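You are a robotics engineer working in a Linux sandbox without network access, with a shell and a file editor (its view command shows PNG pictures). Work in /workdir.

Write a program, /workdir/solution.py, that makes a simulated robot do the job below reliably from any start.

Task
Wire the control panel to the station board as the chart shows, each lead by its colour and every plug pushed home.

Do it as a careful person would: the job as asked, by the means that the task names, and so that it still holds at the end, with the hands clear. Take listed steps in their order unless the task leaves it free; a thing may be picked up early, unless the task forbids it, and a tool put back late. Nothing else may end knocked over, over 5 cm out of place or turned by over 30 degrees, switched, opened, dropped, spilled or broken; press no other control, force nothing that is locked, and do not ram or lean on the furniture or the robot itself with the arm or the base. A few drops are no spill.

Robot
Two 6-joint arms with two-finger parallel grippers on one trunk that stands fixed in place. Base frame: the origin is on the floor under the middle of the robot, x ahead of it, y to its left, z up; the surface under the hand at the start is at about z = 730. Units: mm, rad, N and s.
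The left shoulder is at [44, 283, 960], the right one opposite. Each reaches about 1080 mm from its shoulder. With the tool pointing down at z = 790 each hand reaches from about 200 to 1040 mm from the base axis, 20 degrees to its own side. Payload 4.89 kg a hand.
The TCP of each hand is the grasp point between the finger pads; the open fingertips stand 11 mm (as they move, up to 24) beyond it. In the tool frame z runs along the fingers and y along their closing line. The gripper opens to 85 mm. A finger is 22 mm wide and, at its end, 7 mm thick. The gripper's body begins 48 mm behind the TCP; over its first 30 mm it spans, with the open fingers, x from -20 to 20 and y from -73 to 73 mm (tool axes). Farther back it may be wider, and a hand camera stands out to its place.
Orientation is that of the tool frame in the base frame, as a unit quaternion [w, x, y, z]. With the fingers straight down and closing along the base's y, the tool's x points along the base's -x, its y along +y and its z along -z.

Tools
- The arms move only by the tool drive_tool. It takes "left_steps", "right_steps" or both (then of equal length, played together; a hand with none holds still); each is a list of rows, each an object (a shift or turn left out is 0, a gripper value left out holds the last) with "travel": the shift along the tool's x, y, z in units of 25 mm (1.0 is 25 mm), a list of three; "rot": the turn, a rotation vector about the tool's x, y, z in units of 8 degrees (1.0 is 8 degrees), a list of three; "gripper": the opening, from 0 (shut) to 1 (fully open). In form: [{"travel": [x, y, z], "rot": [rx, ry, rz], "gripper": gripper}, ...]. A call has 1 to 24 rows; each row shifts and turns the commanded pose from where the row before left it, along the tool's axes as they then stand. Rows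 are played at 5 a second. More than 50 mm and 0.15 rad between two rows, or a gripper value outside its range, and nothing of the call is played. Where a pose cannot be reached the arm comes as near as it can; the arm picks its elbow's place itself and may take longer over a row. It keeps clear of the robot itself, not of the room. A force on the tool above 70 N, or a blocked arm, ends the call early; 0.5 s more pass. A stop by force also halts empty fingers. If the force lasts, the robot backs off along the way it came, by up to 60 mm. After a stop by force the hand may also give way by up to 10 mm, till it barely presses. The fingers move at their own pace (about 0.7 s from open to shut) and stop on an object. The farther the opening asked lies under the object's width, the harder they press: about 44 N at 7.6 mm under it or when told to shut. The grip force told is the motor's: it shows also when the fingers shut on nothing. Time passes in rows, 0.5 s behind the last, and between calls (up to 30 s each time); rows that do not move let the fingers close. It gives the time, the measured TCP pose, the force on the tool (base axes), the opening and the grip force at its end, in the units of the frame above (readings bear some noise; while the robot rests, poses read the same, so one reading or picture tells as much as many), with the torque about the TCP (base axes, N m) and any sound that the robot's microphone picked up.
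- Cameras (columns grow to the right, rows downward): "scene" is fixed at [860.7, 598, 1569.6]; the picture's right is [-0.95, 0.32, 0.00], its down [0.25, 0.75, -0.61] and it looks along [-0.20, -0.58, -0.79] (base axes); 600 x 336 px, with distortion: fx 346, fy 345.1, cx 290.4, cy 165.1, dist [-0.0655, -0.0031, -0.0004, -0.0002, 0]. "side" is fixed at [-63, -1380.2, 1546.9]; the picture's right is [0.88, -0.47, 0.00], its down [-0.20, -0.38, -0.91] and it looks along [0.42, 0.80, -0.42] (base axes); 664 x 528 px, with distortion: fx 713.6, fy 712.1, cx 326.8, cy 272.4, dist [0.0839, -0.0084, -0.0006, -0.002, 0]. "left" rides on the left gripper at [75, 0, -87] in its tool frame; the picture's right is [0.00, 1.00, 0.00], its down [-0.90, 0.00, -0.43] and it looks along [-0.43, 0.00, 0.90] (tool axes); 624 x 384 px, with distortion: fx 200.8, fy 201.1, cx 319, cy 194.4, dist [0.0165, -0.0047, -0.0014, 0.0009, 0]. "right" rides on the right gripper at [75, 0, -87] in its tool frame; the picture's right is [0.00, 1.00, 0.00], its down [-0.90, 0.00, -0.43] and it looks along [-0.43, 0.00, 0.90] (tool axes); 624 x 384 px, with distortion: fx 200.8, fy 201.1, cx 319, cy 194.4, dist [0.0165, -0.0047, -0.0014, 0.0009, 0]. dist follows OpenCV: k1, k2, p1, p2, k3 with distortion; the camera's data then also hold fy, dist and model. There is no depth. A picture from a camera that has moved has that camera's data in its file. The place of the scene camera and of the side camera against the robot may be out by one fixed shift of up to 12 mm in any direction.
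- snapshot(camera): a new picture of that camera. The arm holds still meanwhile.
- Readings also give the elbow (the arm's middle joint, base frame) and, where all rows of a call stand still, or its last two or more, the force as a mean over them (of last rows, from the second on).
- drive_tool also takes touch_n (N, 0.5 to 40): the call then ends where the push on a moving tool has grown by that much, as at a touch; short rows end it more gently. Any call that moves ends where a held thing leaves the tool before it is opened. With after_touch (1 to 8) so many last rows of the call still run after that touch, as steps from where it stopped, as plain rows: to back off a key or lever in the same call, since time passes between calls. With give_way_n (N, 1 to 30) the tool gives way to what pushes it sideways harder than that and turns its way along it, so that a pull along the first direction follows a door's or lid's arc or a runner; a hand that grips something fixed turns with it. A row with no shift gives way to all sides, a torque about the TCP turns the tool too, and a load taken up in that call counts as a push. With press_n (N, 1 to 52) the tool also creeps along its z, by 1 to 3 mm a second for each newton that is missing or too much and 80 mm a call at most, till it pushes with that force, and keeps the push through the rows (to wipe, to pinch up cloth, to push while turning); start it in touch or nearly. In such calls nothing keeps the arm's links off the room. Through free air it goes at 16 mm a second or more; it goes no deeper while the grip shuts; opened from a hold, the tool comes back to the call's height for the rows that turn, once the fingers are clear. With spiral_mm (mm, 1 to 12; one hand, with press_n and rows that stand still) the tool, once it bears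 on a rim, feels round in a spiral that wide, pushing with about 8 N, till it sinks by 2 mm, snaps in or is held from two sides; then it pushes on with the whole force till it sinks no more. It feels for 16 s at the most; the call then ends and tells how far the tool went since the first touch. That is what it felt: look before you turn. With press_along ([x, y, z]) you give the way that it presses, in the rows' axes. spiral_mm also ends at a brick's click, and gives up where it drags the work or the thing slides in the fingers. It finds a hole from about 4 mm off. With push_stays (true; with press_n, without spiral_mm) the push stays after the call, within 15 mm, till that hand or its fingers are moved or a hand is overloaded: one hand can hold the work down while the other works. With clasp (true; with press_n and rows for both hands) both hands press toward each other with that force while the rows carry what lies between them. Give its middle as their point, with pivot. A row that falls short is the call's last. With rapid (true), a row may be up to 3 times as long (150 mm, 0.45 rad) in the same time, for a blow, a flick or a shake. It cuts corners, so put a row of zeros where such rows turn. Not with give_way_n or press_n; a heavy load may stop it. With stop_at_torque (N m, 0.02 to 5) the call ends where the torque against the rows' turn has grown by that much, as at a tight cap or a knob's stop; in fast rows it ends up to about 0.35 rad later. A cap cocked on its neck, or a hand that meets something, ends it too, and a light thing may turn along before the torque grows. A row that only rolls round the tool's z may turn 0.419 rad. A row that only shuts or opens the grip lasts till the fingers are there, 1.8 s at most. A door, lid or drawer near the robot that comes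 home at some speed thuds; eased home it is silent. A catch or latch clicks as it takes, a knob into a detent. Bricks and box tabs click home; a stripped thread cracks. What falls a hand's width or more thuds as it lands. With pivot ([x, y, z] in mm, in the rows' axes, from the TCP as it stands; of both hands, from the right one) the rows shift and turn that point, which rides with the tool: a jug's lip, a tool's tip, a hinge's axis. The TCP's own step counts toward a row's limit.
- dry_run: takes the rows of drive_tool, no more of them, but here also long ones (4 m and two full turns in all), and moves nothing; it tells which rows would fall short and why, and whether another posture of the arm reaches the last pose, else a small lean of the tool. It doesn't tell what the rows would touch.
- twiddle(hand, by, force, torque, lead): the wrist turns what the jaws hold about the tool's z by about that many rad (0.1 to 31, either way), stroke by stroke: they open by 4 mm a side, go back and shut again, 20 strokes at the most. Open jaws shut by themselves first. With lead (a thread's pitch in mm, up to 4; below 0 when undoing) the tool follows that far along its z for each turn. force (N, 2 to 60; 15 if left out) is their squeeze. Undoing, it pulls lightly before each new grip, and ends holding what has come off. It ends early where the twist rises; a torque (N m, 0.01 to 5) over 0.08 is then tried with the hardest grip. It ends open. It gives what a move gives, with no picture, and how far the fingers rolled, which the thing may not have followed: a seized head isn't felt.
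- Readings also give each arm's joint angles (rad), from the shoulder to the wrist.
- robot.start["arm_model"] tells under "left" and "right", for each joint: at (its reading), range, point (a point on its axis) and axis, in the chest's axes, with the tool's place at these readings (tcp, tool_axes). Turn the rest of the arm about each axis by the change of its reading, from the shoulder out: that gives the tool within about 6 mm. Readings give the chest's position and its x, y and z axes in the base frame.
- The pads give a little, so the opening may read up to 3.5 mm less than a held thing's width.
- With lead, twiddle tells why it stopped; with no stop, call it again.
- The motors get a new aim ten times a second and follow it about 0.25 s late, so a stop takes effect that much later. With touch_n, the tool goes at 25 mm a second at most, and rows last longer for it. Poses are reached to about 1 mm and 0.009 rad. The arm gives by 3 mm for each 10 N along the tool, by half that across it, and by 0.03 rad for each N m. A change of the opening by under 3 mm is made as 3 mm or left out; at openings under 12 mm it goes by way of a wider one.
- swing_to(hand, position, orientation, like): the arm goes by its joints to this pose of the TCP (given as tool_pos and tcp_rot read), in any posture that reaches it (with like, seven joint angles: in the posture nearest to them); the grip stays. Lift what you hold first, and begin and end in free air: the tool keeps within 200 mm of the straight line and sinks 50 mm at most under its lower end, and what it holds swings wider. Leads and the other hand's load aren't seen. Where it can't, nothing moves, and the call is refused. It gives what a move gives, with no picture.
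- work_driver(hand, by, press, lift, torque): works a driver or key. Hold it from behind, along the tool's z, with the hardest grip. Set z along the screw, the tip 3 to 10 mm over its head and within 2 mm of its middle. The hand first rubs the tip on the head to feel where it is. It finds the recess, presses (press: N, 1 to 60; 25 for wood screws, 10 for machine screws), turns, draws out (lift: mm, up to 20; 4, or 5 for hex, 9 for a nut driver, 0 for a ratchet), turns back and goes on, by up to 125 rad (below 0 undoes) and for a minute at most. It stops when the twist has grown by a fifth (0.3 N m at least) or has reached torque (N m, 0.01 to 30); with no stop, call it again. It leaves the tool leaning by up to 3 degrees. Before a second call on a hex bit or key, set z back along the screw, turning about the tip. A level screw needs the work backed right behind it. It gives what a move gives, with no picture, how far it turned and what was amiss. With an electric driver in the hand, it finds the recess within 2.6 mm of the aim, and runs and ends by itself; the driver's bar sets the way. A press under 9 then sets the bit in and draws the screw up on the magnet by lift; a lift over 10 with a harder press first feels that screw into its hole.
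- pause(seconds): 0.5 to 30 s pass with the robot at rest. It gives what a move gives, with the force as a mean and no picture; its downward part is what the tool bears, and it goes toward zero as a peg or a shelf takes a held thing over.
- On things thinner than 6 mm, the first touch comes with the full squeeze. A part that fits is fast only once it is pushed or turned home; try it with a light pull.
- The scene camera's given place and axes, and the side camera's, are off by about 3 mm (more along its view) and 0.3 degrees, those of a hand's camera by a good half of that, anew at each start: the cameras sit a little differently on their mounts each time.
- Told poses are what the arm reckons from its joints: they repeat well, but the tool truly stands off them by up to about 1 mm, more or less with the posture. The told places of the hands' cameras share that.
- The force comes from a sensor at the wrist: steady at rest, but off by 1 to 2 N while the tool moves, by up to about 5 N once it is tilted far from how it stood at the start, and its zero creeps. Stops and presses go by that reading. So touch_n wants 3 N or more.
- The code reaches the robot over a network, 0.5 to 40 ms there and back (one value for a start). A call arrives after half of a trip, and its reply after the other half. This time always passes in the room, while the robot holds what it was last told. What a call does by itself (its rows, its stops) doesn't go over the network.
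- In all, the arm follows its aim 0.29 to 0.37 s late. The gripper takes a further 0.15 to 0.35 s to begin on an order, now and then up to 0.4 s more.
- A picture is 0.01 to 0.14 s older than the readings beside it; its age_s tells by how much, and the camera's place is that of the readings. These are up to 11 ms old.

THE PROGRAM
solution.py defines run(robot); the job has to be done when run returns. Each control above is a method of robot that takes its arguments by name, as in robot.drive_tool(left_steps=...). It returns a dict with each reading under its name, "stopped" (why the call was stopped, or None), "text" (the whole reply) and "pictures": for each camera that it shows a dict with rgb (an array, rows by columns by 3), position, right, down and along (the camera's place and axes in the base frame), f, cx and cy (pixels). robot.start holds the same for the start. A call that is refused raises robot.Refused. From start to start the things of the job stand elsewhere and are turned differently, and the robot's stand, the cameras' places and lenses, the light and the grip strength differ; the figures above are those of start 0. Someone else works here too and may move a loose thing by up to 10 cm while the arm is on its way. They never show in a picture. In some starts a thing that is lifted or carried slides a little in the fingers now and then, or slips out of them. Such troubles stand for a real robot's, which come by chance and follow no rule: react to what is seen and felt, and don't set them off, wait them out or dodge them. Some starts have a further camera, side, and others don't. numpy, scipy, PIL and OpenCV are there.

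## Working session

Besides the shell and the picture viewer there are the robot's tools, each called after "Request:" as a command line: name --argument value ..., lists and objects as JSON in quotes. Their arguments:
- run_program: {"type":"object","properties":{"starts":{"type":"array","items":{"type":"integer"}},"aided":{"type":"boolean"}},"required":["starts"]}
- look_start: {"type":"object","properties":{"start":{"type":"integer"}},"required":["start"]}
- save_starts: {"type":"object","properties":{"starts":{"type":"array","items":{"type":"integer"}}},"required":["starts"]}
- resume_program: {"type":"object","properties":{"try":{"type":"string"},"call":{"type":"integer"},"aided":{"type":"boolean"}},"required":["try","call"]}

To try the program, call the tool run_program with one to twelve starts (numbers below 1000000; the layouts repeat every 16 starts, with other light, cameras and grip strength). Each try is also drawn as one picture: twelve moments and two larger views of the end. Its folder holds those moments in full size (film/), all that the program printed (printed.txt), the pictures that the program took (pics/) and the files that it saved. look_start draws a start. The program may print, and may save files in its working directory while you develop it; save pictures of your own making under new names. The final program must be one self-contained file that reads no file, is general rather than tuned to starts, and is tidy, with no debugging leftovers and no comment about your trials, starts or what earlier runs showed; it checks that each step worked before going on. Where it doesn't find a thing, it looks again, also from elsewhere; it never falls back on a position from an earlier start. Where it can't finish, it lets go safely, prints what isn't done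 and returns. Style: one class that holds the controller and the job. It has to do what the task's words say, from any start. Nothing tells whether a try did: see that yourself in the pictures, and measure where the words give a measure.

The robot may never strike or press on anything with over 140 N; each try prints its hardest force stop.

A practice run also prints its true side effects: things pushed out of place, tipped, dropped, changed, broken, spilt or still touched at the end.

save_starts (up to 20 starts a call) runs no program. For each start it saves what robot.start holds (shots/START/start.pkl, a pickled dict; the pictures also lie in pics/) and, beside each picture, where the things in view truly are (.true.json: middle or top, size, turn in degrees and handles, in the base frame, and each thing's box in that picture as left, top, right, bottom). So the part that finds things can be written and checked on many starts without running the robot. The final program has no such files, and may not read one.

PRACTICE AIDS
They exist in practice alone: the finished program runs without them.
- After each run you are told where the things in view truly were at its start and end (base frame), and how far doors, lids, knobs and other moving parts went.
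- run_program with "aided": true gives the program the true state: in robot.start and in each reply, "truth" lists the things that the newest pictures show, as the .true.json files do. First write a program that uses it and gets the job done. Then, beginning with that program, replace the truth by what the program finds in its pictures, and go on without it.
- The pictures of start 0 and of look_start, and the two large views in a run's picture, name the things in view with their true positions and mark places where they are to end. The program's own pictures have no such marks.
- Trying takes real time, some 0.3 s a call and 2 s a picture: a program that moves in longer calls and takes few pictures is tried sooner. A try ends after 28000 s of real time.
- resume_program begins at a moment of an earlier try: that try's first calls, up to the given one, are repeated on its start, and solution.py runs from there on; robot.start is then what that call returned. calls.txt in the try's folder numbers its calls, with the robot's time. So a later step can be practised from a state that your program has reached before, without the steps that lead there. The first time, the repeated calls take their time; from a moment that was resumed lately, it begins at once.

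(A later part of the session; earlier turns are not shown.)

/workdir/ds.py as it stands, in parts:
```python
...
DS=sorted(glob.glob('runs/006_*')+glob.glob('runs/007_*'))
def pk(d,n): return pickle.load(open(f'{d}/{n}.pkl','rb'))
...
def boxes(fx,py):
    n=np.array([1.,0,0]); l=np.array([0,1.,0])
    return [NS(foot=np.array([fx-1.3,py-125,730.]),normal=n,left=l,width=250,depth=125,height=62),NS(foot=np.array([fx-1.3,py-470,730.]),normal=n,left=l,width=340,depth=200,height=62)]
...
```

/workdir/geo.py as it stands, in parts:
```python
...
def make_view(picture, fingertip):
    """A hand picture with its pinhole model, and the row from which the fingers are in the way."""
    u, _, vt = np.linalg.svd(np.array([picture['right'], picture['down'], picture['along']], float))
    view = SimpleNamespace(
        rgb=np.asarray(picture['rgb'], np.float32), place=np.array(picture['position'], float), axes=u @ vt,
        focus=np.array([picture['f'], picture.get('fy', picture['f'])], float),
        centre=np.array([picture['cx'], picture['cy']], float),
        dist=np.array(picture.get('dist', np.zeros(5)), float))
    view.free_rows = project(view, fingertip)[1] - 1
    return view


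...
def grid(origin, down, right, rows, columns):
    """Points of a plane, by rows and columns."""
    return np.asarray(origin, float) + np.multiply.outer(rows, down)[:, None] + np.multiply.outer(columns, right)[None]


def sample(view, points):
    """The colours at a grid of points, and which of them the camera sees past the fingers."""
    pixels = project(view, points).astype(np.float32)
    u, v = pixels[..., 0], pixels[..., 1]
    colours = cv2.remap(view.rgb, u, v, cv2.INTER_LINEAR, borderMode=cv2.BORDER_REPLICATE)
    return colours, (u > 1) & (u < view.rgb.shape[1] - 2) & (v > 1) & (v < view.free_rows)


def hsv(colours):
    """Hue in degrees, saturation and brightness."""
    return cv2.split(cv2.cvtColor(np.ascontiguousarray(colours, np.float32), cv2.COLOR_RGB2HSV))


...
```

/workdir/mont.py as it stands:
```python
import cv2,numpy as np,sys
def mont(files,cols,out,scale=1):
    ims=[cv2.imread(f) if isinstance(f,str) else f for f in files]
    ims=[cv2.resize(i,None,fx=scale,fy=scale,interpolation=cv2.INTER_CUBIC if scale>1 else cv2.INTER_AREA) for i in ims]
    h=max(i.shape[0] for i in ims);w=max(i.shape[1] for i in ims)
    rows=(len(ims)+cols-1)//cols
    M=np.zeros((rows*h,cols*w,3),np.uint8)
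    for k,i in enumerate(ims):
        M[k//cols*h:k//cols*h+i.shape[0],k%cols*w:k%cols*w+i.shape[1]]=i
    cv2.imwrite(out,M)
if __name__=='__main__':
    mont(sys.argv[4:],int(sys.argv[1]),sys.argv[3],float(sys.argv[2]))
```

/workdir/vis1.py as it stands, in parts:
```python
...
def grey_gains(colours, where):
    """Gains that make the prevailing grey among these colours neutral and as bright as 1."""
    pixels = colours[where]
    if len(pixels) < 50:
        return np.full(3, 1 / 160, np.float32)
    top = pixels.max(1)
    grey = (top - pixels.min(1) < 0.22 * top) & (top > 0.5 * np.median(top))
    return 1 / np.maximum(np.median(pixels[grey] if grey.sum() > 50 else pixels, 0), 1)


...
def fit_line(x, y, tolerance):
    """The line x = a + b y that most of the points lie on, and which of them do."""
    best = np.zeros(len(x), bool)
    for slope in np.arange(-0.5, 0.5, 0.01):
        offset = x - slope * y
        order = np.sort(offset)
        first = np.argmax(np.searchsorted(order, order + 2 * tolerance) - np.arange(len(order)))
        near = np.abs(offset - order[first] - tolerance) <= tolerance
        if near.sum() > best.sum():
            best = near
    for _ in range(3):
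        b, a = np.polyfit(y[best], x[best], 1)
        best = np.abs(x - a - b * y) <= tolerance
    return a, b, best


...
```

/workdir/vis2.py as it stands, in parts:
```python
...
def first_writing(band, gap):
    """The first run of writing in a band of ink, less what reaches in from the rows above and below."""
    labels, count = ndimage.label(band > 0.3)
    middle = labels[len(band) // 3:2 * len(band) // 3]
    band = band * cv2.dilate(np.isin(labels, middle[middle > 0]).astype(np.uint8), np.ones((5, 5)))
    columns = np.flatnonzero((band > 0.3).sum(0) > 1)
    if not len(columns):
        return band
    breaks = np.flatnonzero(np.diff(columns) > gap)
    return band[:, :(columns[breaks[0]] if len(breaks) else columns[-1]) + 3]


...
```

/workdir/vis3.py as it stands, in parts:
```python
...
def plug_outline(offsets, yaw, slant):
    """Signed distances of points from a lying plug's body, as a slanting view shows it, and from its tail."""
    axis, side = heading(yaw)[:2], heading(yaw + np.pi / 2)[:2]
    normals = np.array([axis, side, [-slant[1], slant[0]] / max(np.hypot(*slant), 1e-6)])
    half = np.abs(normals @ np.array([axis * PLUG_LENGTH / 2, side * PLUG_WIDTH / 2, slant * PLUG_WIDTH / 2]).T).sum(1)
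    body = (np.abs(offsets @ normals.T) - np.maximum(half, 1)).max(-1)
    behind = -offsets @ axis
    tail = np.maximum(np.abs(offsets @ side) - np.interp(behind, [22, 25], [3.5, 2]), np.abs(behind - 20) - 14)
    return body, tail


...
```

View /workdir/v/a.png

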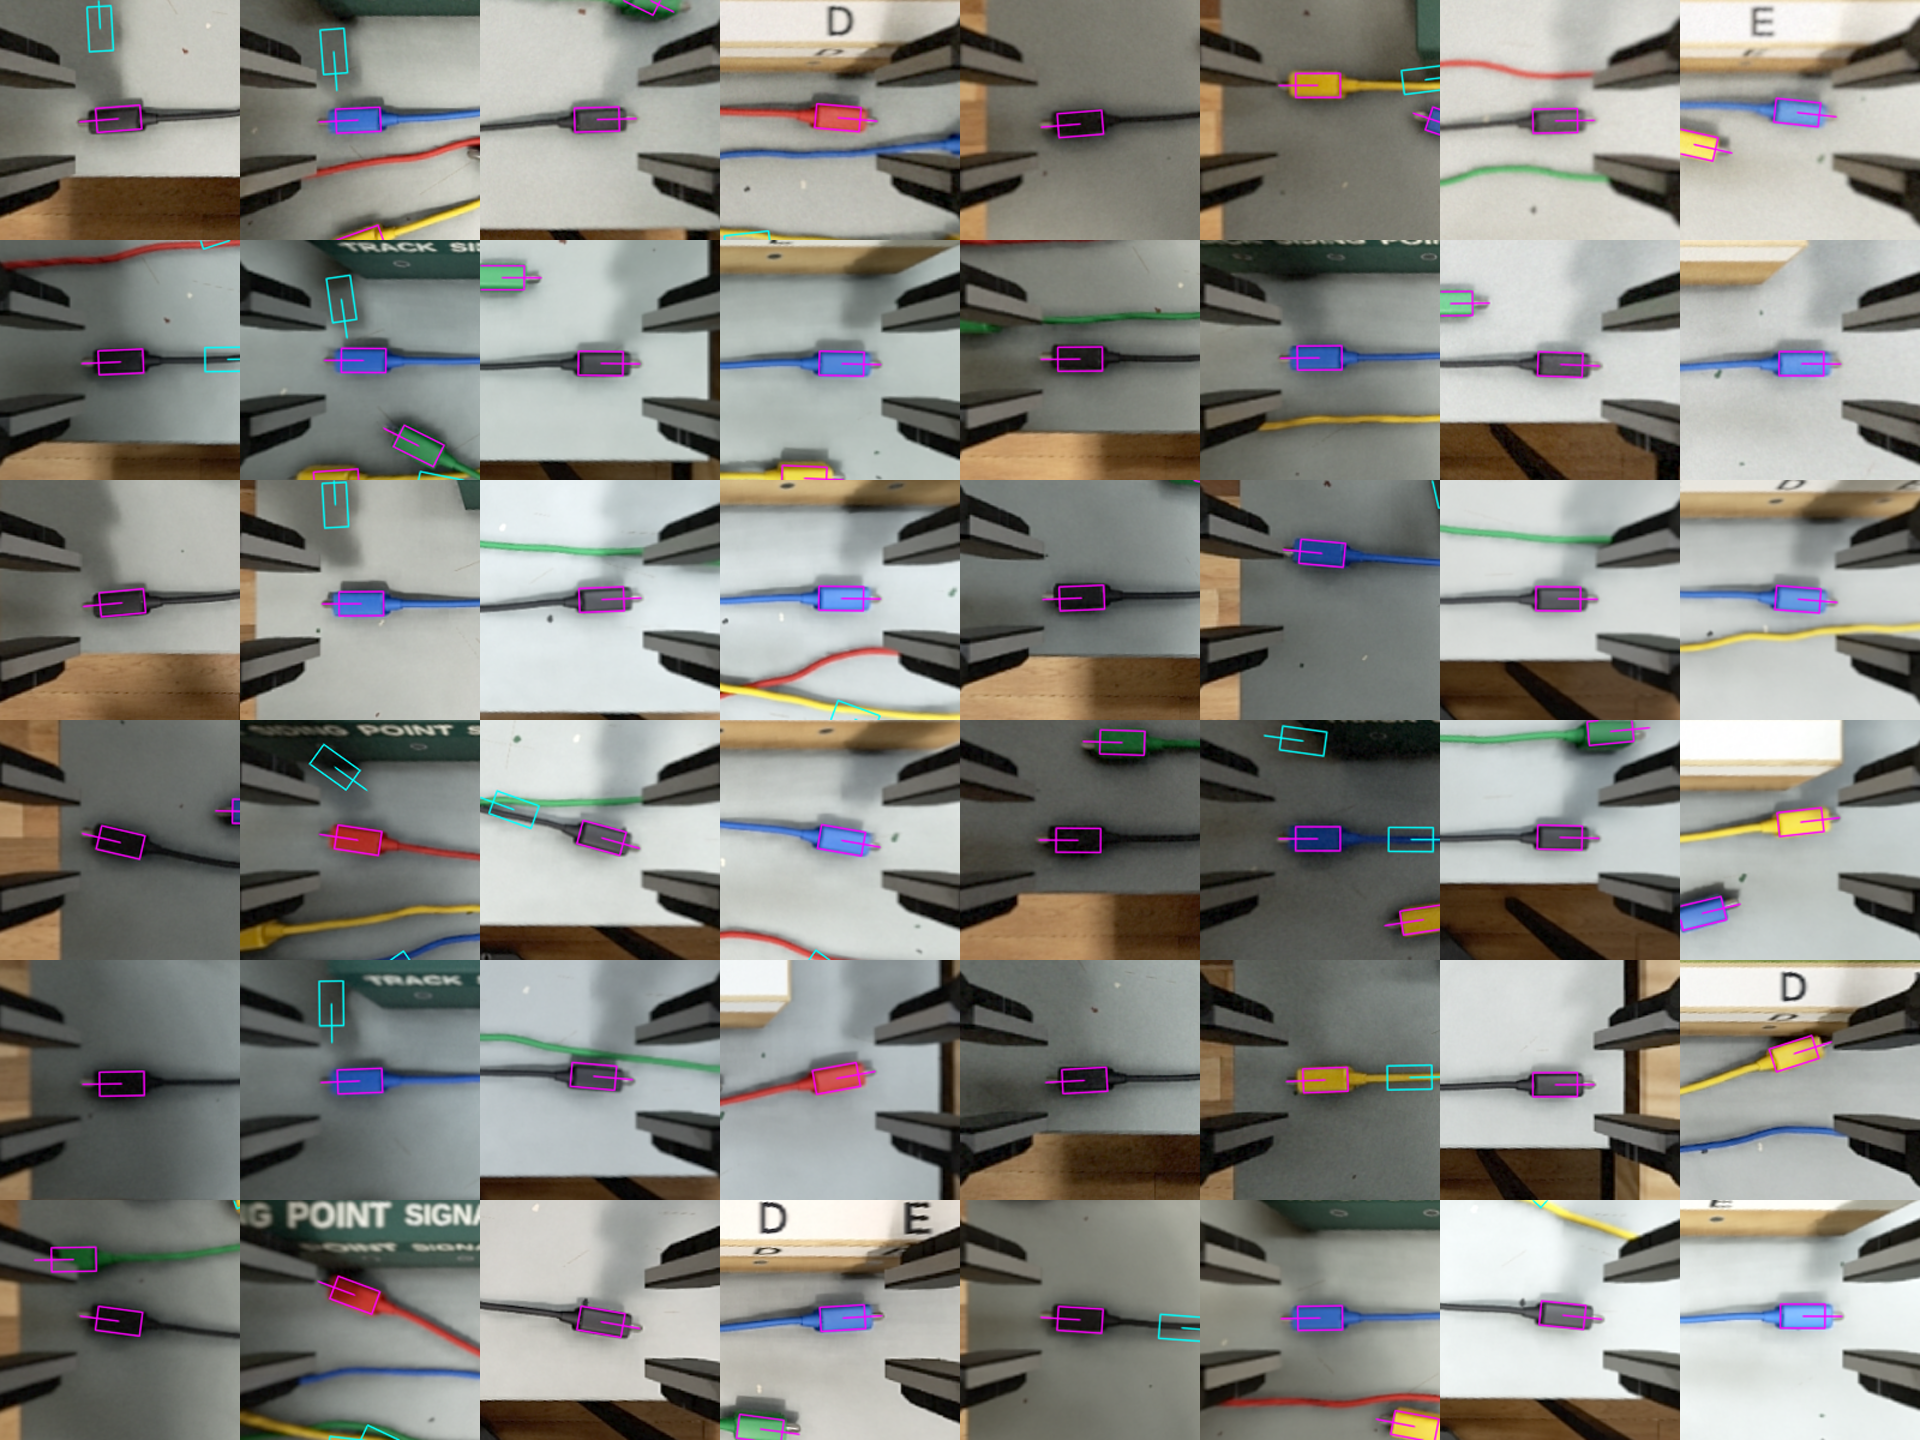

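```bash
cd /workdir
grep -h -i "dry\|short" runs/00[2-8]_start0/printed.txt | cut -c1-420 | head -8; echo ----; grep -h "spiral" runs/008_start0/printed.txt | cut -c1-700 | sed -n '1p;3p;4p'; grep -n "dry_run" t*.py | head -3; python - <<'EOF'
import pickle
s=pickle.load(open('shots/0/start.pkl','rb'))
print([k for k in s])
m=s['arm_model']['right']
print({k:(v if k!='joints' else v[:2]) for k,v in m.items()})
EOF
```

```text
----
('spiral', 5, 0) 60.8 [738.0, 199.6, 781.7] [-1.6, 0.7, -0.8] [-0.08, 0.06, -0.02] 14.1 ['the left tool went since the first touch: [8.3, 0.0, 1.8]', 'heard: snap', 'stopped in row 2 (left hand): it sank and bears again, or is held from two sides; the commanded pose is now the measured one']
('spiral', 15, 0) 92.5 [728.4, 201.6, 777.7] [-8.4, -2.4, -1.7] [-0.05, 0.37, -0.14] 14.1 ['the left tool went since the first touch: [2.2, 1.9, 2.6]']
('spiral', 20, 0) 112.6 [725.3, 202.1, 774.1] [-5.4, -8.2, -2.3] [-0.1, 0.39, -0.25] 14.1 ['the left tool went since the first touch: [1.3, 1.9, 1.4]']
['stopped', 'text', 'time_s', 'left_tool_pos', 'left_tcp_rot', 'left_force', 'left_wrist_torque', 'left_width', 'left_grip_force', 'left_joint angles', 'left_elbow', 'right_tool_pos', 'right_tcp_rot', 'right_force', 'right_wrist_torque', 'right_width', 'right_grip_force', 'right_joint angles', 'right_elbow', 'chest position', 'chest axes', 'pictures', 'arm_model']
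{'at': [-0.122, 0.27332, 0.0, 1.48423, 1.75877, 1.57341, -0.12322], 'range': [[-2.96706, 2.96706], [-1.65806, 1.95477], [0.0, 0.0], [0.03491, 2.86234], [-1.15192, 4.76475], [-2.96706, 2.96706], [-3.05433, 3.05433]], 'point': [[60.0, -420.0, 0.0], [76.8, -283.0, 0.0], [76.8, -283.0, 0.0], [174.7, -427.0, 409.2], [557.1, -473.9, 336.4], [572.5, -347.8, 336.4], [671.9, -360.3, 236.6]], 'axis': [[0.0, 0.0, 1.0], [0.1217, 0.9926, 0.0], [0.0, 0.0, 0.0], [0.1217, 0.9926, 0.0], [-0.1217, -0.9926, 0.0], [-0.9926, 0.1217, -0.0012], [0.0009, -0.0027, -1.0]], 'slides': [False, False, False, False, False, False, False], 'tcp': [672.0, -360.7, 94.5], 'tool_axes': [[-1.0, -0.0012, -0.0009], [-0.0012, 1.0, -0.0027], [0.0009, -0.0027, -1.0]]}
```

```bash
cd /workdir && cat > main.py <<'EOF'
"""Wire the control panel to the station board as the chart shows.

The hand cameras find the two boxes, their sockets and the chart. Then, plug by plug, a hand looks, grips the
plug from above, carries it low to its socket and presses it in till it snaps. Lengths are in mm, angles in rad.
A pose is [x, y, z, yaw, roll, lean]: yaw is the heading of a held plug's pin, roll tips the hand about that
heading, and lean tips the fingers forward along it.
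"""
from itertools import product
from types import SimpleNamespace

import cv2
import numpy as np
from scipy import ndimage
from scipy.optimize import least_squares, linear_sum_assignment
from scipy.spatial.transform import Rotation

HANDS = {'left': 1, 'right': -1}
UP = np.array([0.0, 0.0, 1.0])
FINGERS_DOWN = np.diag([-1.0, 1.0, -1.0])

# The robot.
FULL_OPENING = 85.0
FINGERTIP = 24.5
WRIST, WRIST_OFFSET, WRIST_REACH, WRIST_TURN = 242.0, 134.0, 865.0, 2.9

# The things of the job.
NOMINAL_TABLE = 730.0
LEADS = 5
PLUG_LENGTH, PLUG_WIDTH, PIN = 26.0, 14.0, 10.0
BOX_HEIGHT, BOX_DEPTH = 62.0, 200.0
COLOUR_NAMES = {0: 'red', 25: 'orange', 50: 'yellow', 130: 'green', 220: 'blue', 285: 'purple'}

# The way of working.
HOVER = 88.0
STANDOFF = 6.0
PRESS, HARD_PRESS = 27.0, 36.0
ROUNDS = 70


class Unfinished(Exception):
    """The job cannot go on."""


# ---------------------------------------------------------------- geometry

def heading(angle):
    return np.array([np.cos(angle), np.sin(angle), 0.0])


def wrap(angle):
    return (angle + np.pi) % (2 * np.pi) - np.pi


def ramp(value, low, high):
    return np.clip((value - low) / (high - low), 0.0, 1.0)


def make_pose(place, yaw=0.0, roll=0.0, lean=0.0):
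    return np.array([*place, yaw, roll, lean], float)


def shifted(pose, shift):
    return pose + np.r_[shift, 0, 0, 0]


def axes_of(pose):
    return Rotation.from_euler('ZXY', [pose[3], pose[4], -pose[5]]).as_matrix() @ FINGERS_DOWN


def grid(origin, down, right, rows, columns):
    """Points of a plane, by rows and columns."""
    return np.asarray(origin, float) + np.multiply.outer(rows, down)[:, None] + np.multiply.outer(columns, right)[None]


def make_block(foot, yaw, width, depth, height):
    """An upright block, given by the middle of its front's lower edge and the heading from there inward."""
    return SimpleNamespace(foot=np.array(foot, float), yaw=yaw, normal=heading(yaw), left=heading(yaw + np.pi / 2),
                           width=width, depth=depth, height=height)


def block_frame(block):
    """A block's middle, axes and half sizes."""
    half = np.array([block.depth, block.width, block.height]) / 2
    return block.foot + block.normal * half[0] + UP * half[2], np.array([block.normal, block.left, UP]), half


def clearance(points, blocks):
    """The least distance of the points from the blocks; below 0 where one is inside."""
    return min((np.abs((points - middle) @ axes.T) - half).max(-1).min()
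               for middle, axes, half in map(block_frame, blocks))


def hidden_by(block, eye, points, margin=3.0):
    """Which of the points an eye sees only through the block."""
    middle, axes, half = block_frame(block)
    start, ray = axes @ (eye - middle), (points - eye) @ axes.T
    ray[np.abs(ray) < 1e-6] = 1e-6
    low, high = (-half - margin - start) / ray, (half + margin - start) / ray
    enter = np.minimum(low, high).max(-1)
    return (enter < np.maximum(low, high).min(-1)) & (enter < 1.02)


def hand_outline(opening):
    """Points on the fingers, their links and the camera, in the tool's axes."""
    back = np.array([0, 7, 14, 20, 29, 37.5, 42, 46, 51, 58, 65, 78, 92, 120])
    outer = np.interp(back, [0, 20, 37.5, 51, 92, 120], np.r_[opening / 2 + np.array([7, 10, 14, 32]), 66, 73])
    thick = np.interp(back, [51, 92], [11, 20])
    links = [(along * x, side * y, FINGERTIP - z) for x, y, z in zip(thick, outer, back)
             for along in (-1, 0, 1) for side in (-1, 1)]
    pads = [(x, side * opening / 2, FINGERTIP) for x in (-11, 0, 11) for side in (-1, 1)]
    return np.array(links + pads + list(product((55, 95), (-25, 25), (-70, -100))), float)


# ---------------------------------------------------------------- pictures

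def make_view(picture, fingertip):
    """A hand picture with its pinhole model, and the row from which the fingers are in the way."""
    u, _, vt = np.linalg.svd(np.array([picture['right'], picture['down'], picture['along']], float))
    view = SimpleNamespace(
        rgb=np.asarray(picture['rgb'], np.float32), place=np.array(picture['position'], float), axes=u @ vt,
        focus=np.array([picture['f'], picture.get('fy', picture['f'])], float),
        centre=np.array([picture['cx'], picture['cy']], float),
        dist=np.array(picture.get('dist', np.zeros(5)), float))
    view.free_rows = project(view, fingertip)[1] - 1
    return view


def project(view, points):
    """The pixels of base-frame points; what lies far outside the picture gets a negative place."""
    local = (np.asarray(points, float) - view.place) @ view.axes.T
    depth = np.maximum(local[..., 2], 1e-3)
    x, y = np.clip(local[..., 0] / depth, -9, 9), np.clip(local[..., 1] / depth, -9, 9)
    k1, k2, p1, p2, k3 = view.dist
    r2 = x * x + y * y
    radial = 1 + r2 * (k1 + r2 * (k2 + r2 * k3))
    bent = np.stack([x * radial + 2 * p1 * x * y + p2 * (r2 + 2 * x * x),
                     y * radial + 2 * p2 * x * y + p1 * (r2 + 2 * y * y)], -1)
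    return np.where(np.asarray(r2)[..., None] < 4.5, bent * view.focus + view.centre, -100.0)


def sample(view, points):
    """The colours at a grid of points, and which of them the camera sees past the fingers."""
    pixels = project(view, points).astype(np.float32)
    u, v = pixels[..., 0], pixels[..., 1]
    colours = cv2.remap(view.rgb, u, v, cv2.INTER_LINEAR, borderMode=cv2.BORDER_REPLICATE)
    return colours, (u > 1) & (u < view.rgb.shape[1] - 2) & (v > 1) & (v < view.free_rows)


def hsv(colours):
    """Hue in degrees, saturation and brightness."""
    return cv2.split(cv2.cvtColor(np.ascontiguousarray(colours, np.float32), cv2.COLOR_RGB2HSV))


def hue_gap(hue, other):
    return np.abs((hue - other + 180) % 360 - 180)


def disk(size):
    size = int(round(size)) | 1
    return cv2.getStructuringElement(cv2.MORPH_ELLIPSE, (size, size))


def opened(mask, size):
    return cv2.morphologyEx(mask.astype(np.uint8), cv2.MORPH_OPEN, disk(size)) > 0


def closed(mask, size):
    return cv2.morphologyEx(mask.astype(np.uint8), cv2.MORPH_CLOSE, disk(size)) > 0


def grey_gains(colours, where):
    """Gains that make the prevailing grey among these colours neutral and as bright as 1."""
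    pixels = colours[where] if where.sum() > 50 else colours.reshape(-1, 3)
    top = pixels.max(1)
    grey = (top - pixels.min(1) < 0.22 * top) & (top > 0.5 * np.median(top))
    return 1 / np.maximum(np.median(pixels[grey] if grey.sum() > 50 else pixels, 0), 1)


def is_grey(colours):
    _, saturation, value = hsv(colours)
    return (saturation < 0.22) & (value > 0.25)


def is_panel(colours):
    red, green, _ = cv2.split(colours)
    return (colours.max(-1) < 0.42) & (red < 0.25) & (green > 0.9 * red)


def is_wood(colours):
    hue, saturation, value = hsv(colours)
    return (hue_gap(hue, 32) < 16) & (saturation > 0.33) & (value > 0.12)


# ---------------------------------------------------------------- boxes, table and sockets

def fit_line(x, y, tolerance):
    """The line x = a + b y that most of the points lie on, and which of them do."""
    best = np.zeros(len(x), bool)
    for slope in np.arange(-0.5, 0.5, 0.01):
        offset = x - slope * y
        order = np.sort(offset)
        first = np.argmax(np.searchsorted(order, order + 2 * tolerance) - np.arange(len(order)))
        near = np.abs(offset - order[first] - tolerance) <= tolerance
        if near.sum() > best.sum():
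            best = near
    b, a = np.polyfit(y[best], x[best], 1)
    return a, b, best


def find_box(view, table_z, looks_like, step=2.5):
    """A box on the grey table, from the foot of its front, or None."""
    points = grid([0, 0, table_z], [1, 0, 0], [0, 1, 0], np.arange(400, 1100, step), np.arange(-700, 800, step))
    colours, seen = sample(view, points)
    gains = grey_gains(colours, seen)
    colours = cv2.GaussianBlur(colours * gains, (0, 0), 0.8)
    solid = opened(closed(looks_like(colours), 6 / step) & seen, 22 / step)
    table = closed(is_grey(colours) & seen, 22 / step)
    gap = int(12 / step)
    foot = solid & ~np.roll(solid, 1, 0) & np.roll(table, gap, 0) & np.roll(table, 3 * gap, 0)
    labels, _ = ndimage.label(solid)
    foot &= labels == np.argmax(np.bincount(labels[foot], minlength=1))
    if foot.sum() * step < 80:
        return None
    x, y = points[foot][:, 0] - step / 2, points[foot][:, 1]
    a, b, on_line = fit_line(x, y, 1.2 * step)
    middle = np.median(y[on_line])
    box = make_block([a + b * middle, middle, table_z], -np.arctan(b), 0.0, BOX_DEPTH, BOX_HEIGHT)
    along = np.arange(-400.0, 400.0)
    colours, seen = sample(view, grid(box.foot, UP, box.left, np.arange(8.0, 22.0), along))
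    runs, _ = ndimage.label(ndimage.binary_closing((looks_like(colours * gains) & seen).mean(0) > 0.4, np.ones(45)))
    span = along[runs == runs[len(along) // 2]]
    box.foot, box.width = box.foot + box.left * span.mean(), span[-1] - span[0]
    return box if 200 < box.width < 450 else None


def find_table(view, box):
    """How far the table reaches from a box's foot: to the front (below 0), to the left and to the right."""
    rows, columns = np.arange(-600.0, -30.0, 3), np.arange(-1000.0, 1000.0, 3)
    colours, seen = sample(view, grid(box.foot, box.normal, box.left, rows, columns))
    table = opened(closed(is_grey(colours * grey_gains(colours, seen)) & seen, 7), 15)
    labels, _ = ndimage.label(table)
    table &= labels == np.argmax(np.bincount(labels[-40:][table[-40:]], minlength=1))
    if not table.any():
        return None
    across = table[table.sum(1) > 0.6 * table.sum(1).max()].mean(0) > 0.5
    deep = table[:, across].mean(1) > 0.5
    return SimpleNamespace(front=rows[deep][0] + 10, left=columns[across][-1], right=columns[across][0])


def spot_sockets(view, box):
    """The pixels of a row of evenly spaced sockets on a box's front, from left to right."""
    points = grid(box.foot, UP, box.left, np.arange(52, 6, -0.5), np.arange(box.width / 2 + 10, -box.width / 2 - 10, -0.5))
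    colours, seen = sample(view, points)
    level = np.log(cv2.GaussianBlur(colours[..., 0], (0, 0), 1) + 12)
    radius = np.hypot(*np.mgrid[-18:19, -18:19]) / 2

    def mean(image, inner, outer):
        kernel = ((radius >= inner) & (radius < outer)).astype(np.float32)
        return cv2.filter2D(image, -1, kernel / kernel.sum(), borderType=cv2.BORDER_REPLICATE)

    around = mean(level, 6, 9)
    spread = np.sqrt(np.maximum(mean(level * level, 6, 9) - around ** 2, 0))
    score = (np.maximum(mean(level, 2.4, 4.4) - around, around - mean(level, 0, 2.8)) - spread) * seen
    score = cv2.GaussianBlur(score, (0, 0), 1)
    near = np.sqrt(np.clip(cv2.dilate(score, np.ones((11, 9))), 0, 0.5))
    combs = []
    for pitch in range(60, (score.shape[1] - 20) // (LEADS - 1)):
        room = score.shape[1] - pitch * (LEADS - 1)
        total = sum(near[:, k * pitch:k * pitch + room] for k in range(LEADS))
        row, first = np.mean(np.nonzero(total >= total.max() - 1e-3), 1).astype(int)
        combs.append((total.max(), pitch, row, first))
    _, pitch, row, first = max(combs)
    spots = []
    for column in first + pitch * np.arange(LEADS):
        window = np.s_[max(row - 11, 0):row + 12, max(column - 13, 0):column + 14]
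        weight = np.maximum(score[window] - 0.6 * score[window].max(), 1e-9)
        spots.append(np.tensordot(weight, points[window], 2) / weight.sum())
    return project(view, spots)


def locate_sockets(views, box):
    """The sockets' places and the front's heading, from several views, or None where these disagree."""
    pixels = np.array([spot_sockets(view, box) for view in views])

    def row_of(fit):
        return fit[:3] + np.outer((LEADS - 1) / 2 - np.arange(LEADS), fit[4] * heading(fit[3] + np.pi / 2))

    fit = least_squares(lambda fit: (np.array([project(view, row_of(fit)) for view in views]) - pixels).ravel(),
                        [*(box.foot + UP * box.height / 2), box.yaw, box.width / 6],
                        x_scale=[1, 1, 1, 0.01, 0.3], loss='cauchy', f_scale=0.5)
    if np.percentile(np.abs(fit.fun), 80) > 0.8 or abs((fit.x[:3] - box.foot) @ box.normal) > 20:
        return None
    return row_of(fit.x), fit.x[3]


# ---------------------------------------------------------------- the chart and the labels

def read_labels(view, box, places, light):
    """The ink of the writing over each socket; light tells that it is lighter than its ground."""
    half = np.linalg.norm(places[1] - places[0]) / 2 - 1
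    inks = []
    for place in places:
        colours, _ = sample(view, grid(place, UP, box.left, np.arange(27.5, 13, -0.4), np.arange(half, -half, -0.4)))
        value = colours.mean(-1)
        if light:
            ink = cv2.morphologyEx(value, cv2.MORPH_TOPHAT, np.ones((25, 25)))
            inks.append(ink / np.maximum(cv2.blur(cv2.dilate(ink, np.ones((75, 45))), (31, 1)), 3))
        else:
            inks.append(1 - value / np.maximum(cv2.morphologyEx(value, cv2.MORPH_CLOSE, np.ones((1, 25))), 1))
    return inks


def read_chart(view, box):
    """The chart's rows: the ink of the panel's word, the lead's hue (None for black), the ink of the board's letter."""
    points = grid(view.place + box.normal * 330, UP, box.left, np.arange(120, -330, -0.7), np.arange(400, -400, -0.7))
    colours, seen = sample(view, points)
    paper = cv2.morphologyEx(cv2.GaussianBlur(colours, (0, 0), 2), cv2.MORPH_CLOSE, np.ones((61, 61)))
    tint = colours / np.maximum(paper, 1)
    ink = np.clip(1 - tint.min(-1), 0, 1) * seen * (hsv(paper)[1] < 0.25)
    _, labels, outlines, _ = cv2.connectedComponentsWithStats((ink > 0.3).astype(np.uint8))
    bars = [(y + h / 2, x + w / 2, w, k) for k, (x, y, w, h, area) in enumerate(outlines)
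            if k and w > 120 and 4.5 < w / h < 12 and 0.3 < area / (w * h) < 0.75]
    bars = sorted(max(([bar for bar in bars if abs(bar[1] - x) < 0.15 * w and abs(bar[2] / w - 1) < 0.15]
                       for _, x, w, _ in bars), key=len, default=[]))
    if len(bars) != LEADS:
        return None
    ends = [(x + side * w / 2, y) for y, x, w, _ in bars for side in (-1, 1)]
    square = [(400 + side * 120, 50 + 45 * k) for k in range(LEADS) for side in (-1, 1)]
    sheet = cv2.warpPerspective(ink, cv2.findHomography(np.float32(ends), np.float32(square))[0], (800, 300))
    rows = []
    for k, bar in enumerate(bars):
        band = sheet[28 + 45 * k:73 + 45 * k]
        body = (labels == bar[3]) & (ink >= np.median(ink[labels == bar[3]]))
        hue, saturation, value = np.ravel(hsv(np.median(tint[body], 0)[None, None]))
        rows.append(SimpleNamespace(word=first_writing(band[:, 274::-1])[:, ::-1], letter=first_writing(band[:, 526:]),
                                    hue=None if value < 0.4 and saturation < 0.45 else float(hue)))
    return rows


def first_writing(band):
    """The first run of writing in a band of ink, less what reaches in from the rows above and below."""
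    labels, _ = ndimage.label(band > 0.3)
    middle = labels[len(band) // 3:2 * len(band) // 3]
    band = band * cv2.dilate(np.isin(labels, middle[middle > 0]).astype(np.uint8), np.ones((5, 5)))
    columns = np.flatnonzero((band > 0.3).sum(0) > 1)
    last = columns[np.diff(columns, append=10 ** 6) > 17]
    return band[:, :last[0] + 3] if len(last) else band


def glyph(ink, size):
    """A piece of writing, cut to its outline and scaled to a standard size, as a unit vector."""
    strong = ink > 0.4 * np.percentile(ink, 99)
    rows, columns = np.flatnonzero(strong.sum(1) > 1), np.flatnonzero(strong.sum(0) > 1)
    if len(rows) < 4 or len(columns) < 2:
        return np.zeros(size[0] * size[1])
    cut = cv2.resize(ink[rows[0]:rows[-1] + 1, columns[0]:columns[-1] + 1], size, interpolation=cv2.INTER_AREA)
    cut = cv2.GaussianBlur(cut, (0, 0), 1.0).ravel()
    cut -= cut.mean()
    return cut / max(np.linalg.norm(cut), 1e-6)


def match_writing(inks, readings, size):
    """For each ink, the label that shows the same, and by how much that beats swapping any two."""
    wanted = np.array([glyph(ink, size) for ink in inks])
    scores = np.mean([wanted @ np.array([glyph(ink, size) for ink in labels]).T for labels in readings], 0)
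    rows, columns = linear_sum_assignment(-scores)
    own, crossed = scores[rows, columns], scores[:, columns]
    margin = own[:, None] + own[None] - crossed - crossed.T
    return columns, margin[~np.eye(len(rows), dtype=bool)].min()


# ---------------------------------------------------------------- leads and plugs

def lead_maps(view, points, on_table, hues, step):
    """For each lead, how strongly each point shows its colour, and where that can be told at all."""
    colours, seen = sample(view, points)
    seen &= on_table
    colours = cv2.GaussianBlur(colours * grey_gains(colours, seen), (0, 0), 0.6 / step)
    hue, saturation, value = hsv(colours)
    bare = seen & (saturation < 0.2)
    for _ in range(3):
        weight = bare.astype(np.float32) + 1e-3
        ground = cv2.GaussianBlur(value * weight, (0, 0), 12 / step) / cv2.GaussianBlur(weight, (0, 0), 12 / step)
        bare &= value > 0.85 * ground
    ground = np.maximum(ground, 0.05)
    vivid = saturation * ramp(value * saturation / ground, 0.08, 0.17) * seen
    maps = [None if own is None else vivid * ramp(hue_gap(hue, own), 24, 14) for own in hues]
    coloured = ramp(np.max([layer for layer in maps if layer is not None], 0), 0.2, 0.35)
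    dark = ramp(value / ground, 0.8, -0.1) * (1 - cv2.dilate(coloured, disk(3 / step))) * seen
    return [dark if layer is None else layer for layer in maps], seen


def plug_outline(offsets, yaw, slant):
    """Signed distances of points from a lying plug's body, as a slanting view shows it, and from its tail."""
    axis, side = heading(yaw)[:2], heading(yaw + np.pi / 2)[:2]
    normals = np.array([axis, side, np.array([-slant[1], slant[0]]) / max(np.hypot(*slant), 1e-6)])
    half = np.abs(normals @ np.array([axis * PLUG_LENGTH, side * PLUG_WIDTH, slant * PLUG_WIDTH]).T).sum(1) / 2
    body = (np.abs(offsets @ normals.T) - np.maximum(half, 1)).max(-1)
    behind = -offsets @ axis
    tail = np.maximum(np.abs(offsets @ side) - np.interp(behind, [22, 25], [3.5, 2]), np.abs(behind - 20) - 14)
    return body, tail


def find_plugs(eye, points, layer, unknown, step):
    """The plugs in one lead's map, best first: middle, heading of the pin, and how badly each fits."""
    core = disk(13 / step).astype(np.float32)
    fill = cv2.filter2D(np.minimum(layer, 0.55), -1, core / core.sum())
    plugs = []
    for _ in range(4):
        peak = np.unravel_index(np.argmax(fill), fill.shape)
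        if fill[peak] < 0.27:
            break
        distance = np.linalg.norm(points - points[peak], axis=-1)
        spot = np.average(points[distance < 14], 0, fill[distance < 14] ** 6)
        near = distance < 42
        level = max(np.percentile(layer[distance < 7], 60), 0.2)
        offsets, shown, weight = (points[near] - spot)[:, :2], ramp(layer[near] / level, 0.35, 0.8), 1 - unknown[near]
        slant = (spot - eye)[:2] / (eye[2] - spot[2])

        def residual(pose):
            return (ramp(np.minimum(*plug_outline(offsets - pose[:2], pose[2], slant)), 1.8, -1.2) - shown) * weight

        guess = min(([0, 0, yaw] for yaw in np.radians(np.arange(0, 360, 15))),
                    key=lambda pose: np.sum(residual(pose) ** 2))
        pose = min((least_squares(residual, np.add(guess, [0, 0, turn]), x_scale=[1, 1, 0.08], max_nfev=25)
                    for turn in (0, np.pi)), key=lambda fit: fit.cost).x
        body, tail = plug_outline(offsets - pose[:2], pose[2], slant)
        inside, around, cord = [np.sum((shown * weight)[where]) / max(np.sum(weight[where]), 1e-6) for where in
                                (body < -1, (body > 2) & (body < 7) & (tail > 3), (tail < 0) & (body > 2))]
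        in_view = np.sum(weight[body < 0]) * step ** 2 / (PLUG_LENGTH * PLUG_WIDTH)
        misfit = 1 - inside + around + 0.3 * (1 - cord) + 0.5 * max(0.9 - in_view, 0) + 2 * max(0.42 - level, 0)
        plug = SimpleNamespace(place=spot + np.r_[pose[:2], 0], yaw=wrap(pose[2]), misfit=misfit)
        fill[(distance < 12) | (np.linalg.norm(points - plug.place, axis=-1) < 20)] = 0
        if misfit < 0.42:
            plugs.append(plug)
    return distinct(plugs)


def distinct(plugs):
    """The plugs, best first, less those that are a worse sighting of another."""
    plugs = sorted(plugs, key=lambda plug: plug.misfit)
    return [plug for k, plug in enumerate(plugs)
            if all(np.linalg.norm(plug.place - other.place) > 30 for other in plugs[:k])]


def plug_block(middle, yaw):
    """The room that a plug takes up, with its tail."""
    return make_block(middle - heading(yaw) * (PLUG_LENGTH / 2 + 8) - UP * PLUG_WIDTH / 2, yaw,
                      PLUG_WIDTH, PLUG_LENGTH + 8, PLUG_WIDTH)


# ---------------------------------------------------------------- the controller and the job

class Wiring:
    def __init__(self, robot):
        self.robot = robot
        self.state = robot.start
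        self.aim = {hand: np.zeros(6) for hand in HANDS}
        self.aim = {hand: self.measured(hand) for hand in HANDS}
        chest, axes = np.array(self.state['chest position']), np.array(self.state['chest axes'])
        self.column = {hand: chest + np.array(self.state['arm_model'][hand]['point'][0]) @ axes for hand in HANDS}
        self.table_z = dict.fromkeys(HANDS, NOMINAL_TABLE)
        self.sounds = []
        self.boxes = {}
        self.edges = None
        self.hues = []
        self.sockets = []

    # ------------------------------------------------------------ moving and looking

    def measured(self, hand):
        w, x, y, z = self.state[hand + '_tcp_rot']
        yaw, roll, lean = Rotation.from_matrix(Rotation.from_quat([x, y, z, w]).as_matrix() @ FINGERS_DOWN).as_euler('ZXY')
        return make_pose(self.state[hand + '_tool_pos'], self.aim[hand][3] + wrap(yaw - self.aim[hand][3]), roll, -lean)

    def width(self, hand):
        return self.state[hand + '_width']

    def drive(self, hand, rows, **options):
        """Play rows; tells whether they all ran."""
        for first in range(0, len(rows), 24):
            self.state = self.robot.drive_tool(**{hand + '_steps': rows[first:first + 24]}, **options)
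            self.sounds += [line for line in self.state['text'].split('\n') if line.startswith('heard')]
            if self.state['stopped']:
                self.aim[hand] = self.measured(hand)
                return False
        return True

    def move(self, hand, *poses, opening=None, step=40.0, **options):
        """Go through the poses in straight lines; tells whether the hand got to the last."""
        path = [self.aim[hand]]
        for pose in poses:
            change = pose - path[-1]
            count = int(max(np.linalg.norm(change[:3]) / step, np.linalg.norm(change[3:]) / 0.125)) + 1
            path += list(np.linspace(path[-1], pose, count + 1)[1:])
        rows = [{'travel': (axes_of(a).T @ (b - a)[:3] / 25).tolist(),
                 'rot': (Rotation.from_matrix(axes_of(a).T @ axes_of(b)).as_rotvec() / np.radians(8)).tolist()}
                for a, b in zip(path, path[1:] + path[-1:])]
        if opening is not None:
            rows[0]['gripper'] = opening / FULL_OPENING
        self.aim[hand] = path[-1]
        if not self.drive(hand, rows, **options):
            return False
        error = self.measured(hand) - path[-1]
        if np.linalg.norm(error[:3]) > 4 or np.abs(error[3:]).max() > 0.06:
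            self.aim[hand] = self.measured(hand)
            return False
        return True

    def set_opening(self, hand, opening):
        self.drive(hand, [{'gripper': opening / FULL_OPENING}])

    def travel(self, hand, pose, opening=None):
        """Go to a pose by way of a height that clears the boxes; after a stop, try again from higher up."""
        for extra in (0, 40):
            height = self.table_z[hand] + HOVER + extra
            ends = [shifted(end, UP * (height - end[2])) for end in (self.aim[hand], pose) if end[2] < height - 5]
            if self.move(hand, *ends, pose, opening=opening):
                return True
        return False

    def press(self, hand, direction, force, **options):
        """Push along a direction till nothing gives any more; tells whether something snapped in."""
        before = len(self.sounds)
        along = axes_of(self.aim[hand]).T @ direction
        self.drive(hand, [{}] * (2 if options else 8), press_n=force, press_along=along.tolist(), **options)
        self.aim[hand] = self.measured(hand)
        return self.heard('snap', before)

    def heard(self, sound, since=0):
        return any(sound in line for line in self.sounds[since:])

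    def look(self, hand):
        pose = self.measured(hand)
        fingertip = pose[:3] + axes_of(pose) @ [11, 0, 12 if self.width(hand) > 80 else 25]
        return make_view(self.robot.snapshot(camera=hand)['pictures'][hand], fingertip)

    def wrist_bearing(self, hand, pose):
        """The distance of the wrist from the arm's column, and the heading of the arm that puts it there."""
        x, y, _ = pose[:3] - axes_of(pose)[:, 2] * WRIST - self.column[hand]
        distance = max(np.hypot(x, y), 2 * WRIST_OFFSET)
        return distance, np.arctan2(y, x) + HANDS[hand] * np.arcsin(WRIST_OFFSET / distance)

    def reaches(self, hand, pose):
        return self.wrist_bearing(hand, pose)[0] < WRIST_REACH

    def within_turn(self, hand, pose):
        """The pose with its yaw as the wrist can take it."""
        bearing = self.wrist_bearing(hand, pose)[1]
        return make_pose(pose[:3], bearing + np.clip(wrap(pose[3] - bearing), -WRIST_TURN, WRIST_TURN), *pose[4:])

    def facing(self, box, back, left, height, lean=0.0):
        """A pose that faces a box, given from the middle of its foot; lean in degrees."""
        return make_pose(box.foot - box.normal * back + box.left * left + UP * height, box.yaw, 0.0, np.radians(lean))

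    # ------------------------------------------------------------ the survey

    def survey(self):
        view = self.find_boxes()
        for hand in HANDS:
            self.feel_table(hand)
        if not self.place_boxes(view):
            self.find_boxes()
        for hand in HANDS:
            self.find_sockets(hand)
        self.follow_chart()

    def find_boxes(self):
        """Look over the table till both boxes show; gives that view."""
        self.travel('right', make_pose([520, -430, self.table_z['right'] + 350]), FULL_OPENING)
        for x, y, height, lean in ((450, 150, 370, 25), (480, 30, 330, 30), (450, 300, 390, 25), (560, 150, 390, 25)):
            self.travel('left', make_pose([x, y, self.table_z['left'] + height], lean=np.radians(lean)), FULL_OPENING)
            view = self.look('left')
            if self.place_boxes(view):
                return view
        raise Unfinished('the panel and the board were not found')

    def place_boxes(self, view):
        """Give each hand the box on its side; tells whether the view shows both, side by side on the table."""
        table_z = np.mean(list(self.table_z.values()))
        panel, board = find_box(view, table_z, is_panel), find_box(view, table_z, is_wood)
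        if panel is None or board is None:
            return False
        panel.name, board.name = 'panel', 'board'
        left, right = sorted([panel, board], key=lambda box: -box.foot[1])
        edges = find_table(view, left)
        if edges is None or not edges.right < (right.foot - left.foot) @ left.left < -(left.width + right.width) / 2 + 20:
            return False
        self.boxes, self.edges = {'left': left, 'right': right}, edges
        return True

    def feel_table(self, hand):
        """Touch a bare spot of the table, to know its height as this arm reckons it."""
        self.travel(hand, self.lookout(hand), FULL_OPENING)
        points, on_table = self.table_grid(hand, self.aim[hand], 3.0)
        view = self.look(hand)
        colours, seen = sample(view, points)
        colours = colours * grey_gains(colours, seen)
        even = cv2.morphologyEx(colours.min(-1), cv2.MORPH_BLACKHAT, disk(9)) < 0.3 * colours.min(-1)
        bare = opened(is_grey(colours) & even & seen & on_table(view), 2)
        bare &= (points - self.boxes[hand].foot) @ self.boxes[hand].normal < -45
        room = ndimage.distance_transform_edt(np.pad(bare, 1))[1:-1, 1:-1]
        pose = make_pose(points[np.unravel_index(np.argmax(room), room.shape)], self.boxes[hand].yaw)
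        pose[2] = self.table_z[hand] + FINGERTIP
        if self.travel(hand, shifted(pose, UP * 35), PLUG_WIDTH):
            touched = not self.move(hand, shifted(pose, -UP * 30), step=3.0, touch_n=4.0)
            if touched and abs(self.measured(hand)[2] - pose[2]) < 28:
                self.table_z[hand] = self.measured(hand)[2] - FINGERTIP
        self.travel(hand, self.lookout(hand), FULL_OPENING)

    def find_sockets(self, hand):
        """Look at the front of this hand's box from two sides, and place its sockets and read their labels."""
        box = self.boxes[hand]
        for back, side, height in ((56, 45, 92), (70, 60, 105), (45, 30, 100)):
            views = []
            for left in (side, -side):
                self.travel(hand, self.facing(box, back, left * HANDS[hand], height, 55), FULL_OPENING)
                views.append(self.look(hand))
            found = locate_sockets(views, box)
            if found is not None:
                break
        else:
            raise Unfinished(f'the sockets of the {box.name} were not found')
        box.places, box.yaw = found
        box.normal, box.left = heading(box.yaw), heading(box.yaw + np.pi / 2)
        box.foot += box.normal * ((box.places[0] - box.foot) @ box.normal)
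        box.labels = [read_labels(view, box, box.places, box.name == 'panel') for view in views]
        box.offsets = []
        self.travel(hand, self.lookout(hand))

    def follow_chart(self):
        """Read the chart, and list for each lead the socket that it takes on each box."""
        box = self.boxes['left']
        for back, left, height in ((-20, -140, 330), (10, -110, 350), (40, -170, 320), (40, 0, 350), (60, -260, 380)):
            self.travel('left', self.facing(box, back, left, height, 60), FULL_OPENING)
            rows = read_chart(self.look('left'), box)
            if rows is None or sum(row.hue is None for row in rows) > 1:
                continue
            matches = {hand: match_writing([row.word for row in rows], own.labels, (64, 16)) if own.name == 'panel' else
                       match_writing([row.letter for row in rows], own.labels, (16, 16)) for hand, own in self.boxes.items()}
            if min(margin for _, margin in matches.values()) > 0.12:
                break
        else:
            raise Unfinished('the chart could not be read')
        self.hues = [row.hue for row in rows]
        self.sockets = [SimpleNamespace(lead=lead, hand=hand, box=self.boxes[hand], home=False, failures=0,
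                                        place=self.boxes[hand].places[number])
                        for hand, (numbers, _) in matches.items() for lead, number in enumerate(numbers)]

    # ------------------------------------------------------------ what lies on the table

    def lookout(self, hand):
        """The pose from which a hand sees its half of the table."""
        box = self.boxes['left']
        edge = self.edges.left if hand == 'left' else self.edges.right
        return self.facing(box, 110, edge - HANDS[hand] * 160, 230)

    def to_edge(self, points):
        """How far inside the table's front and side edges the points lie."""
        box = self.boxes['left']
        ahead, left = (points - box.foot) @ box.normal, (points - box.foot) @ box.left
        return np.minimum(ahead - self.edges.front, np.minimum(self.edges.left - left, left - self.edges.right))

    def fixtures(self):
        """The boxes, and the plugs that are in them."""
        return list(self.boxes.values()) + [plug_block(socket.place - socket.box.normal * PLUG_LENGTH / 2, socket.box.yaw)
                                            for socket in self.sockets if socket.home]

    def table_grid(self, hand, pose, step, reach=(-200, 140, 310)):
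        """Points at the height of a lying plug's middle around a pose, and a test for those that show the table."""
        origin = np.r_[pose[:2], self.table_z[hand] + PLUG_WIDTH / 2]
        points = grid(origin, heading(pose[3]), heading(pose[3] + np.pi / 2),
                      np.arange(reach[1], reach[0], -step), np.arange(reach[2], -reach[2], -step))

        def on_table(view):
            beyond = points + (points - view.place) * PLUG_WIDTH / 2 / (view.place[2] - origin[2])
            hidden = np.any([hidden_by(block, view.place, points) for block in self.fixtures()], 0)
            return (self.to_edge(beyond) > 3) & ~hidden

        return points, on_table

    def scan(self, hand, step, **reach):
        """Take a picture, and find in it the leads and the loose plugs around the hand."""
        view = self.look(hand)
        points, on_table = self.table_grid(hand, self.aim[hand], step, **reach)
        maps, seen = lead_maps(view, points, on_table(view), self.hues, step)
        scene = SimpleNamespace(points=points, step=step, maps=maps, seen=seen, plugs=[], others=[])
        for lead, layer in enumerate(maps):
            others = [ramp(other - (0.25 if hue is None else 0), 0.25, 0.45)
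                      for k, (other, hue) in enumerate(zip(maps, self.hues)) if k != lead]
            scene.others.append(np.max(others, 0))
            if self.open_sockets(lead):
                for plug in find_plugs(view.place, points, layer, np.maximum(0.8 * scene.others[lead], ~seen), step):
                    plug.lead, plug.scene = lead, scene
                    scene.plugs.append(plug)
        return scene

    def open_sockets(self, lead=None):
        return [socket for socket in self.sockets if not socket.home and lead in (None, socket.lead)]

    def loose_plugs(self, scenes):
        """The loose plugs in the scenes, each with the socket that it is to go to."""
        loose = []
        for lead in range(LEADS):
            sockets = self.open_sockets(lead)
            plugs = distinct([plug for scene in scenes for plug in scene.plugs if plug.lead == lead])[:len(sockets)]
            distances = np.array([[np.sum((plug.place - socket.place) ** 2) for socket in sockets] for plug in plugs])
            for k, number in zip(*linear_sum_assignment(distances.reshape(len(plugs), len(sockets)))):
                plugs[k].socket = sockets[number]
            loose += plugs
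        return loose

    def urgency(self, plug, loose):
        """Lower for a plug that should go in sooner: before other cords cover it, and without covering others."""
        socket, box = plug.socket, plug.socket.box
        outward = box.left * HANDS[socket.hand]
        cost = 2.5 * socket.failures + 0.003 * ((plug.place - box.foot) @ (outward - box.normal))
        for other in loose:
            if other.lead == plug.lead and other is not plug:
                cost += 0.7 * (self.to_edge(other.place) < min(50, self.to_edge(plug.place)))
            elif other is not plug and other.socket.box is box:
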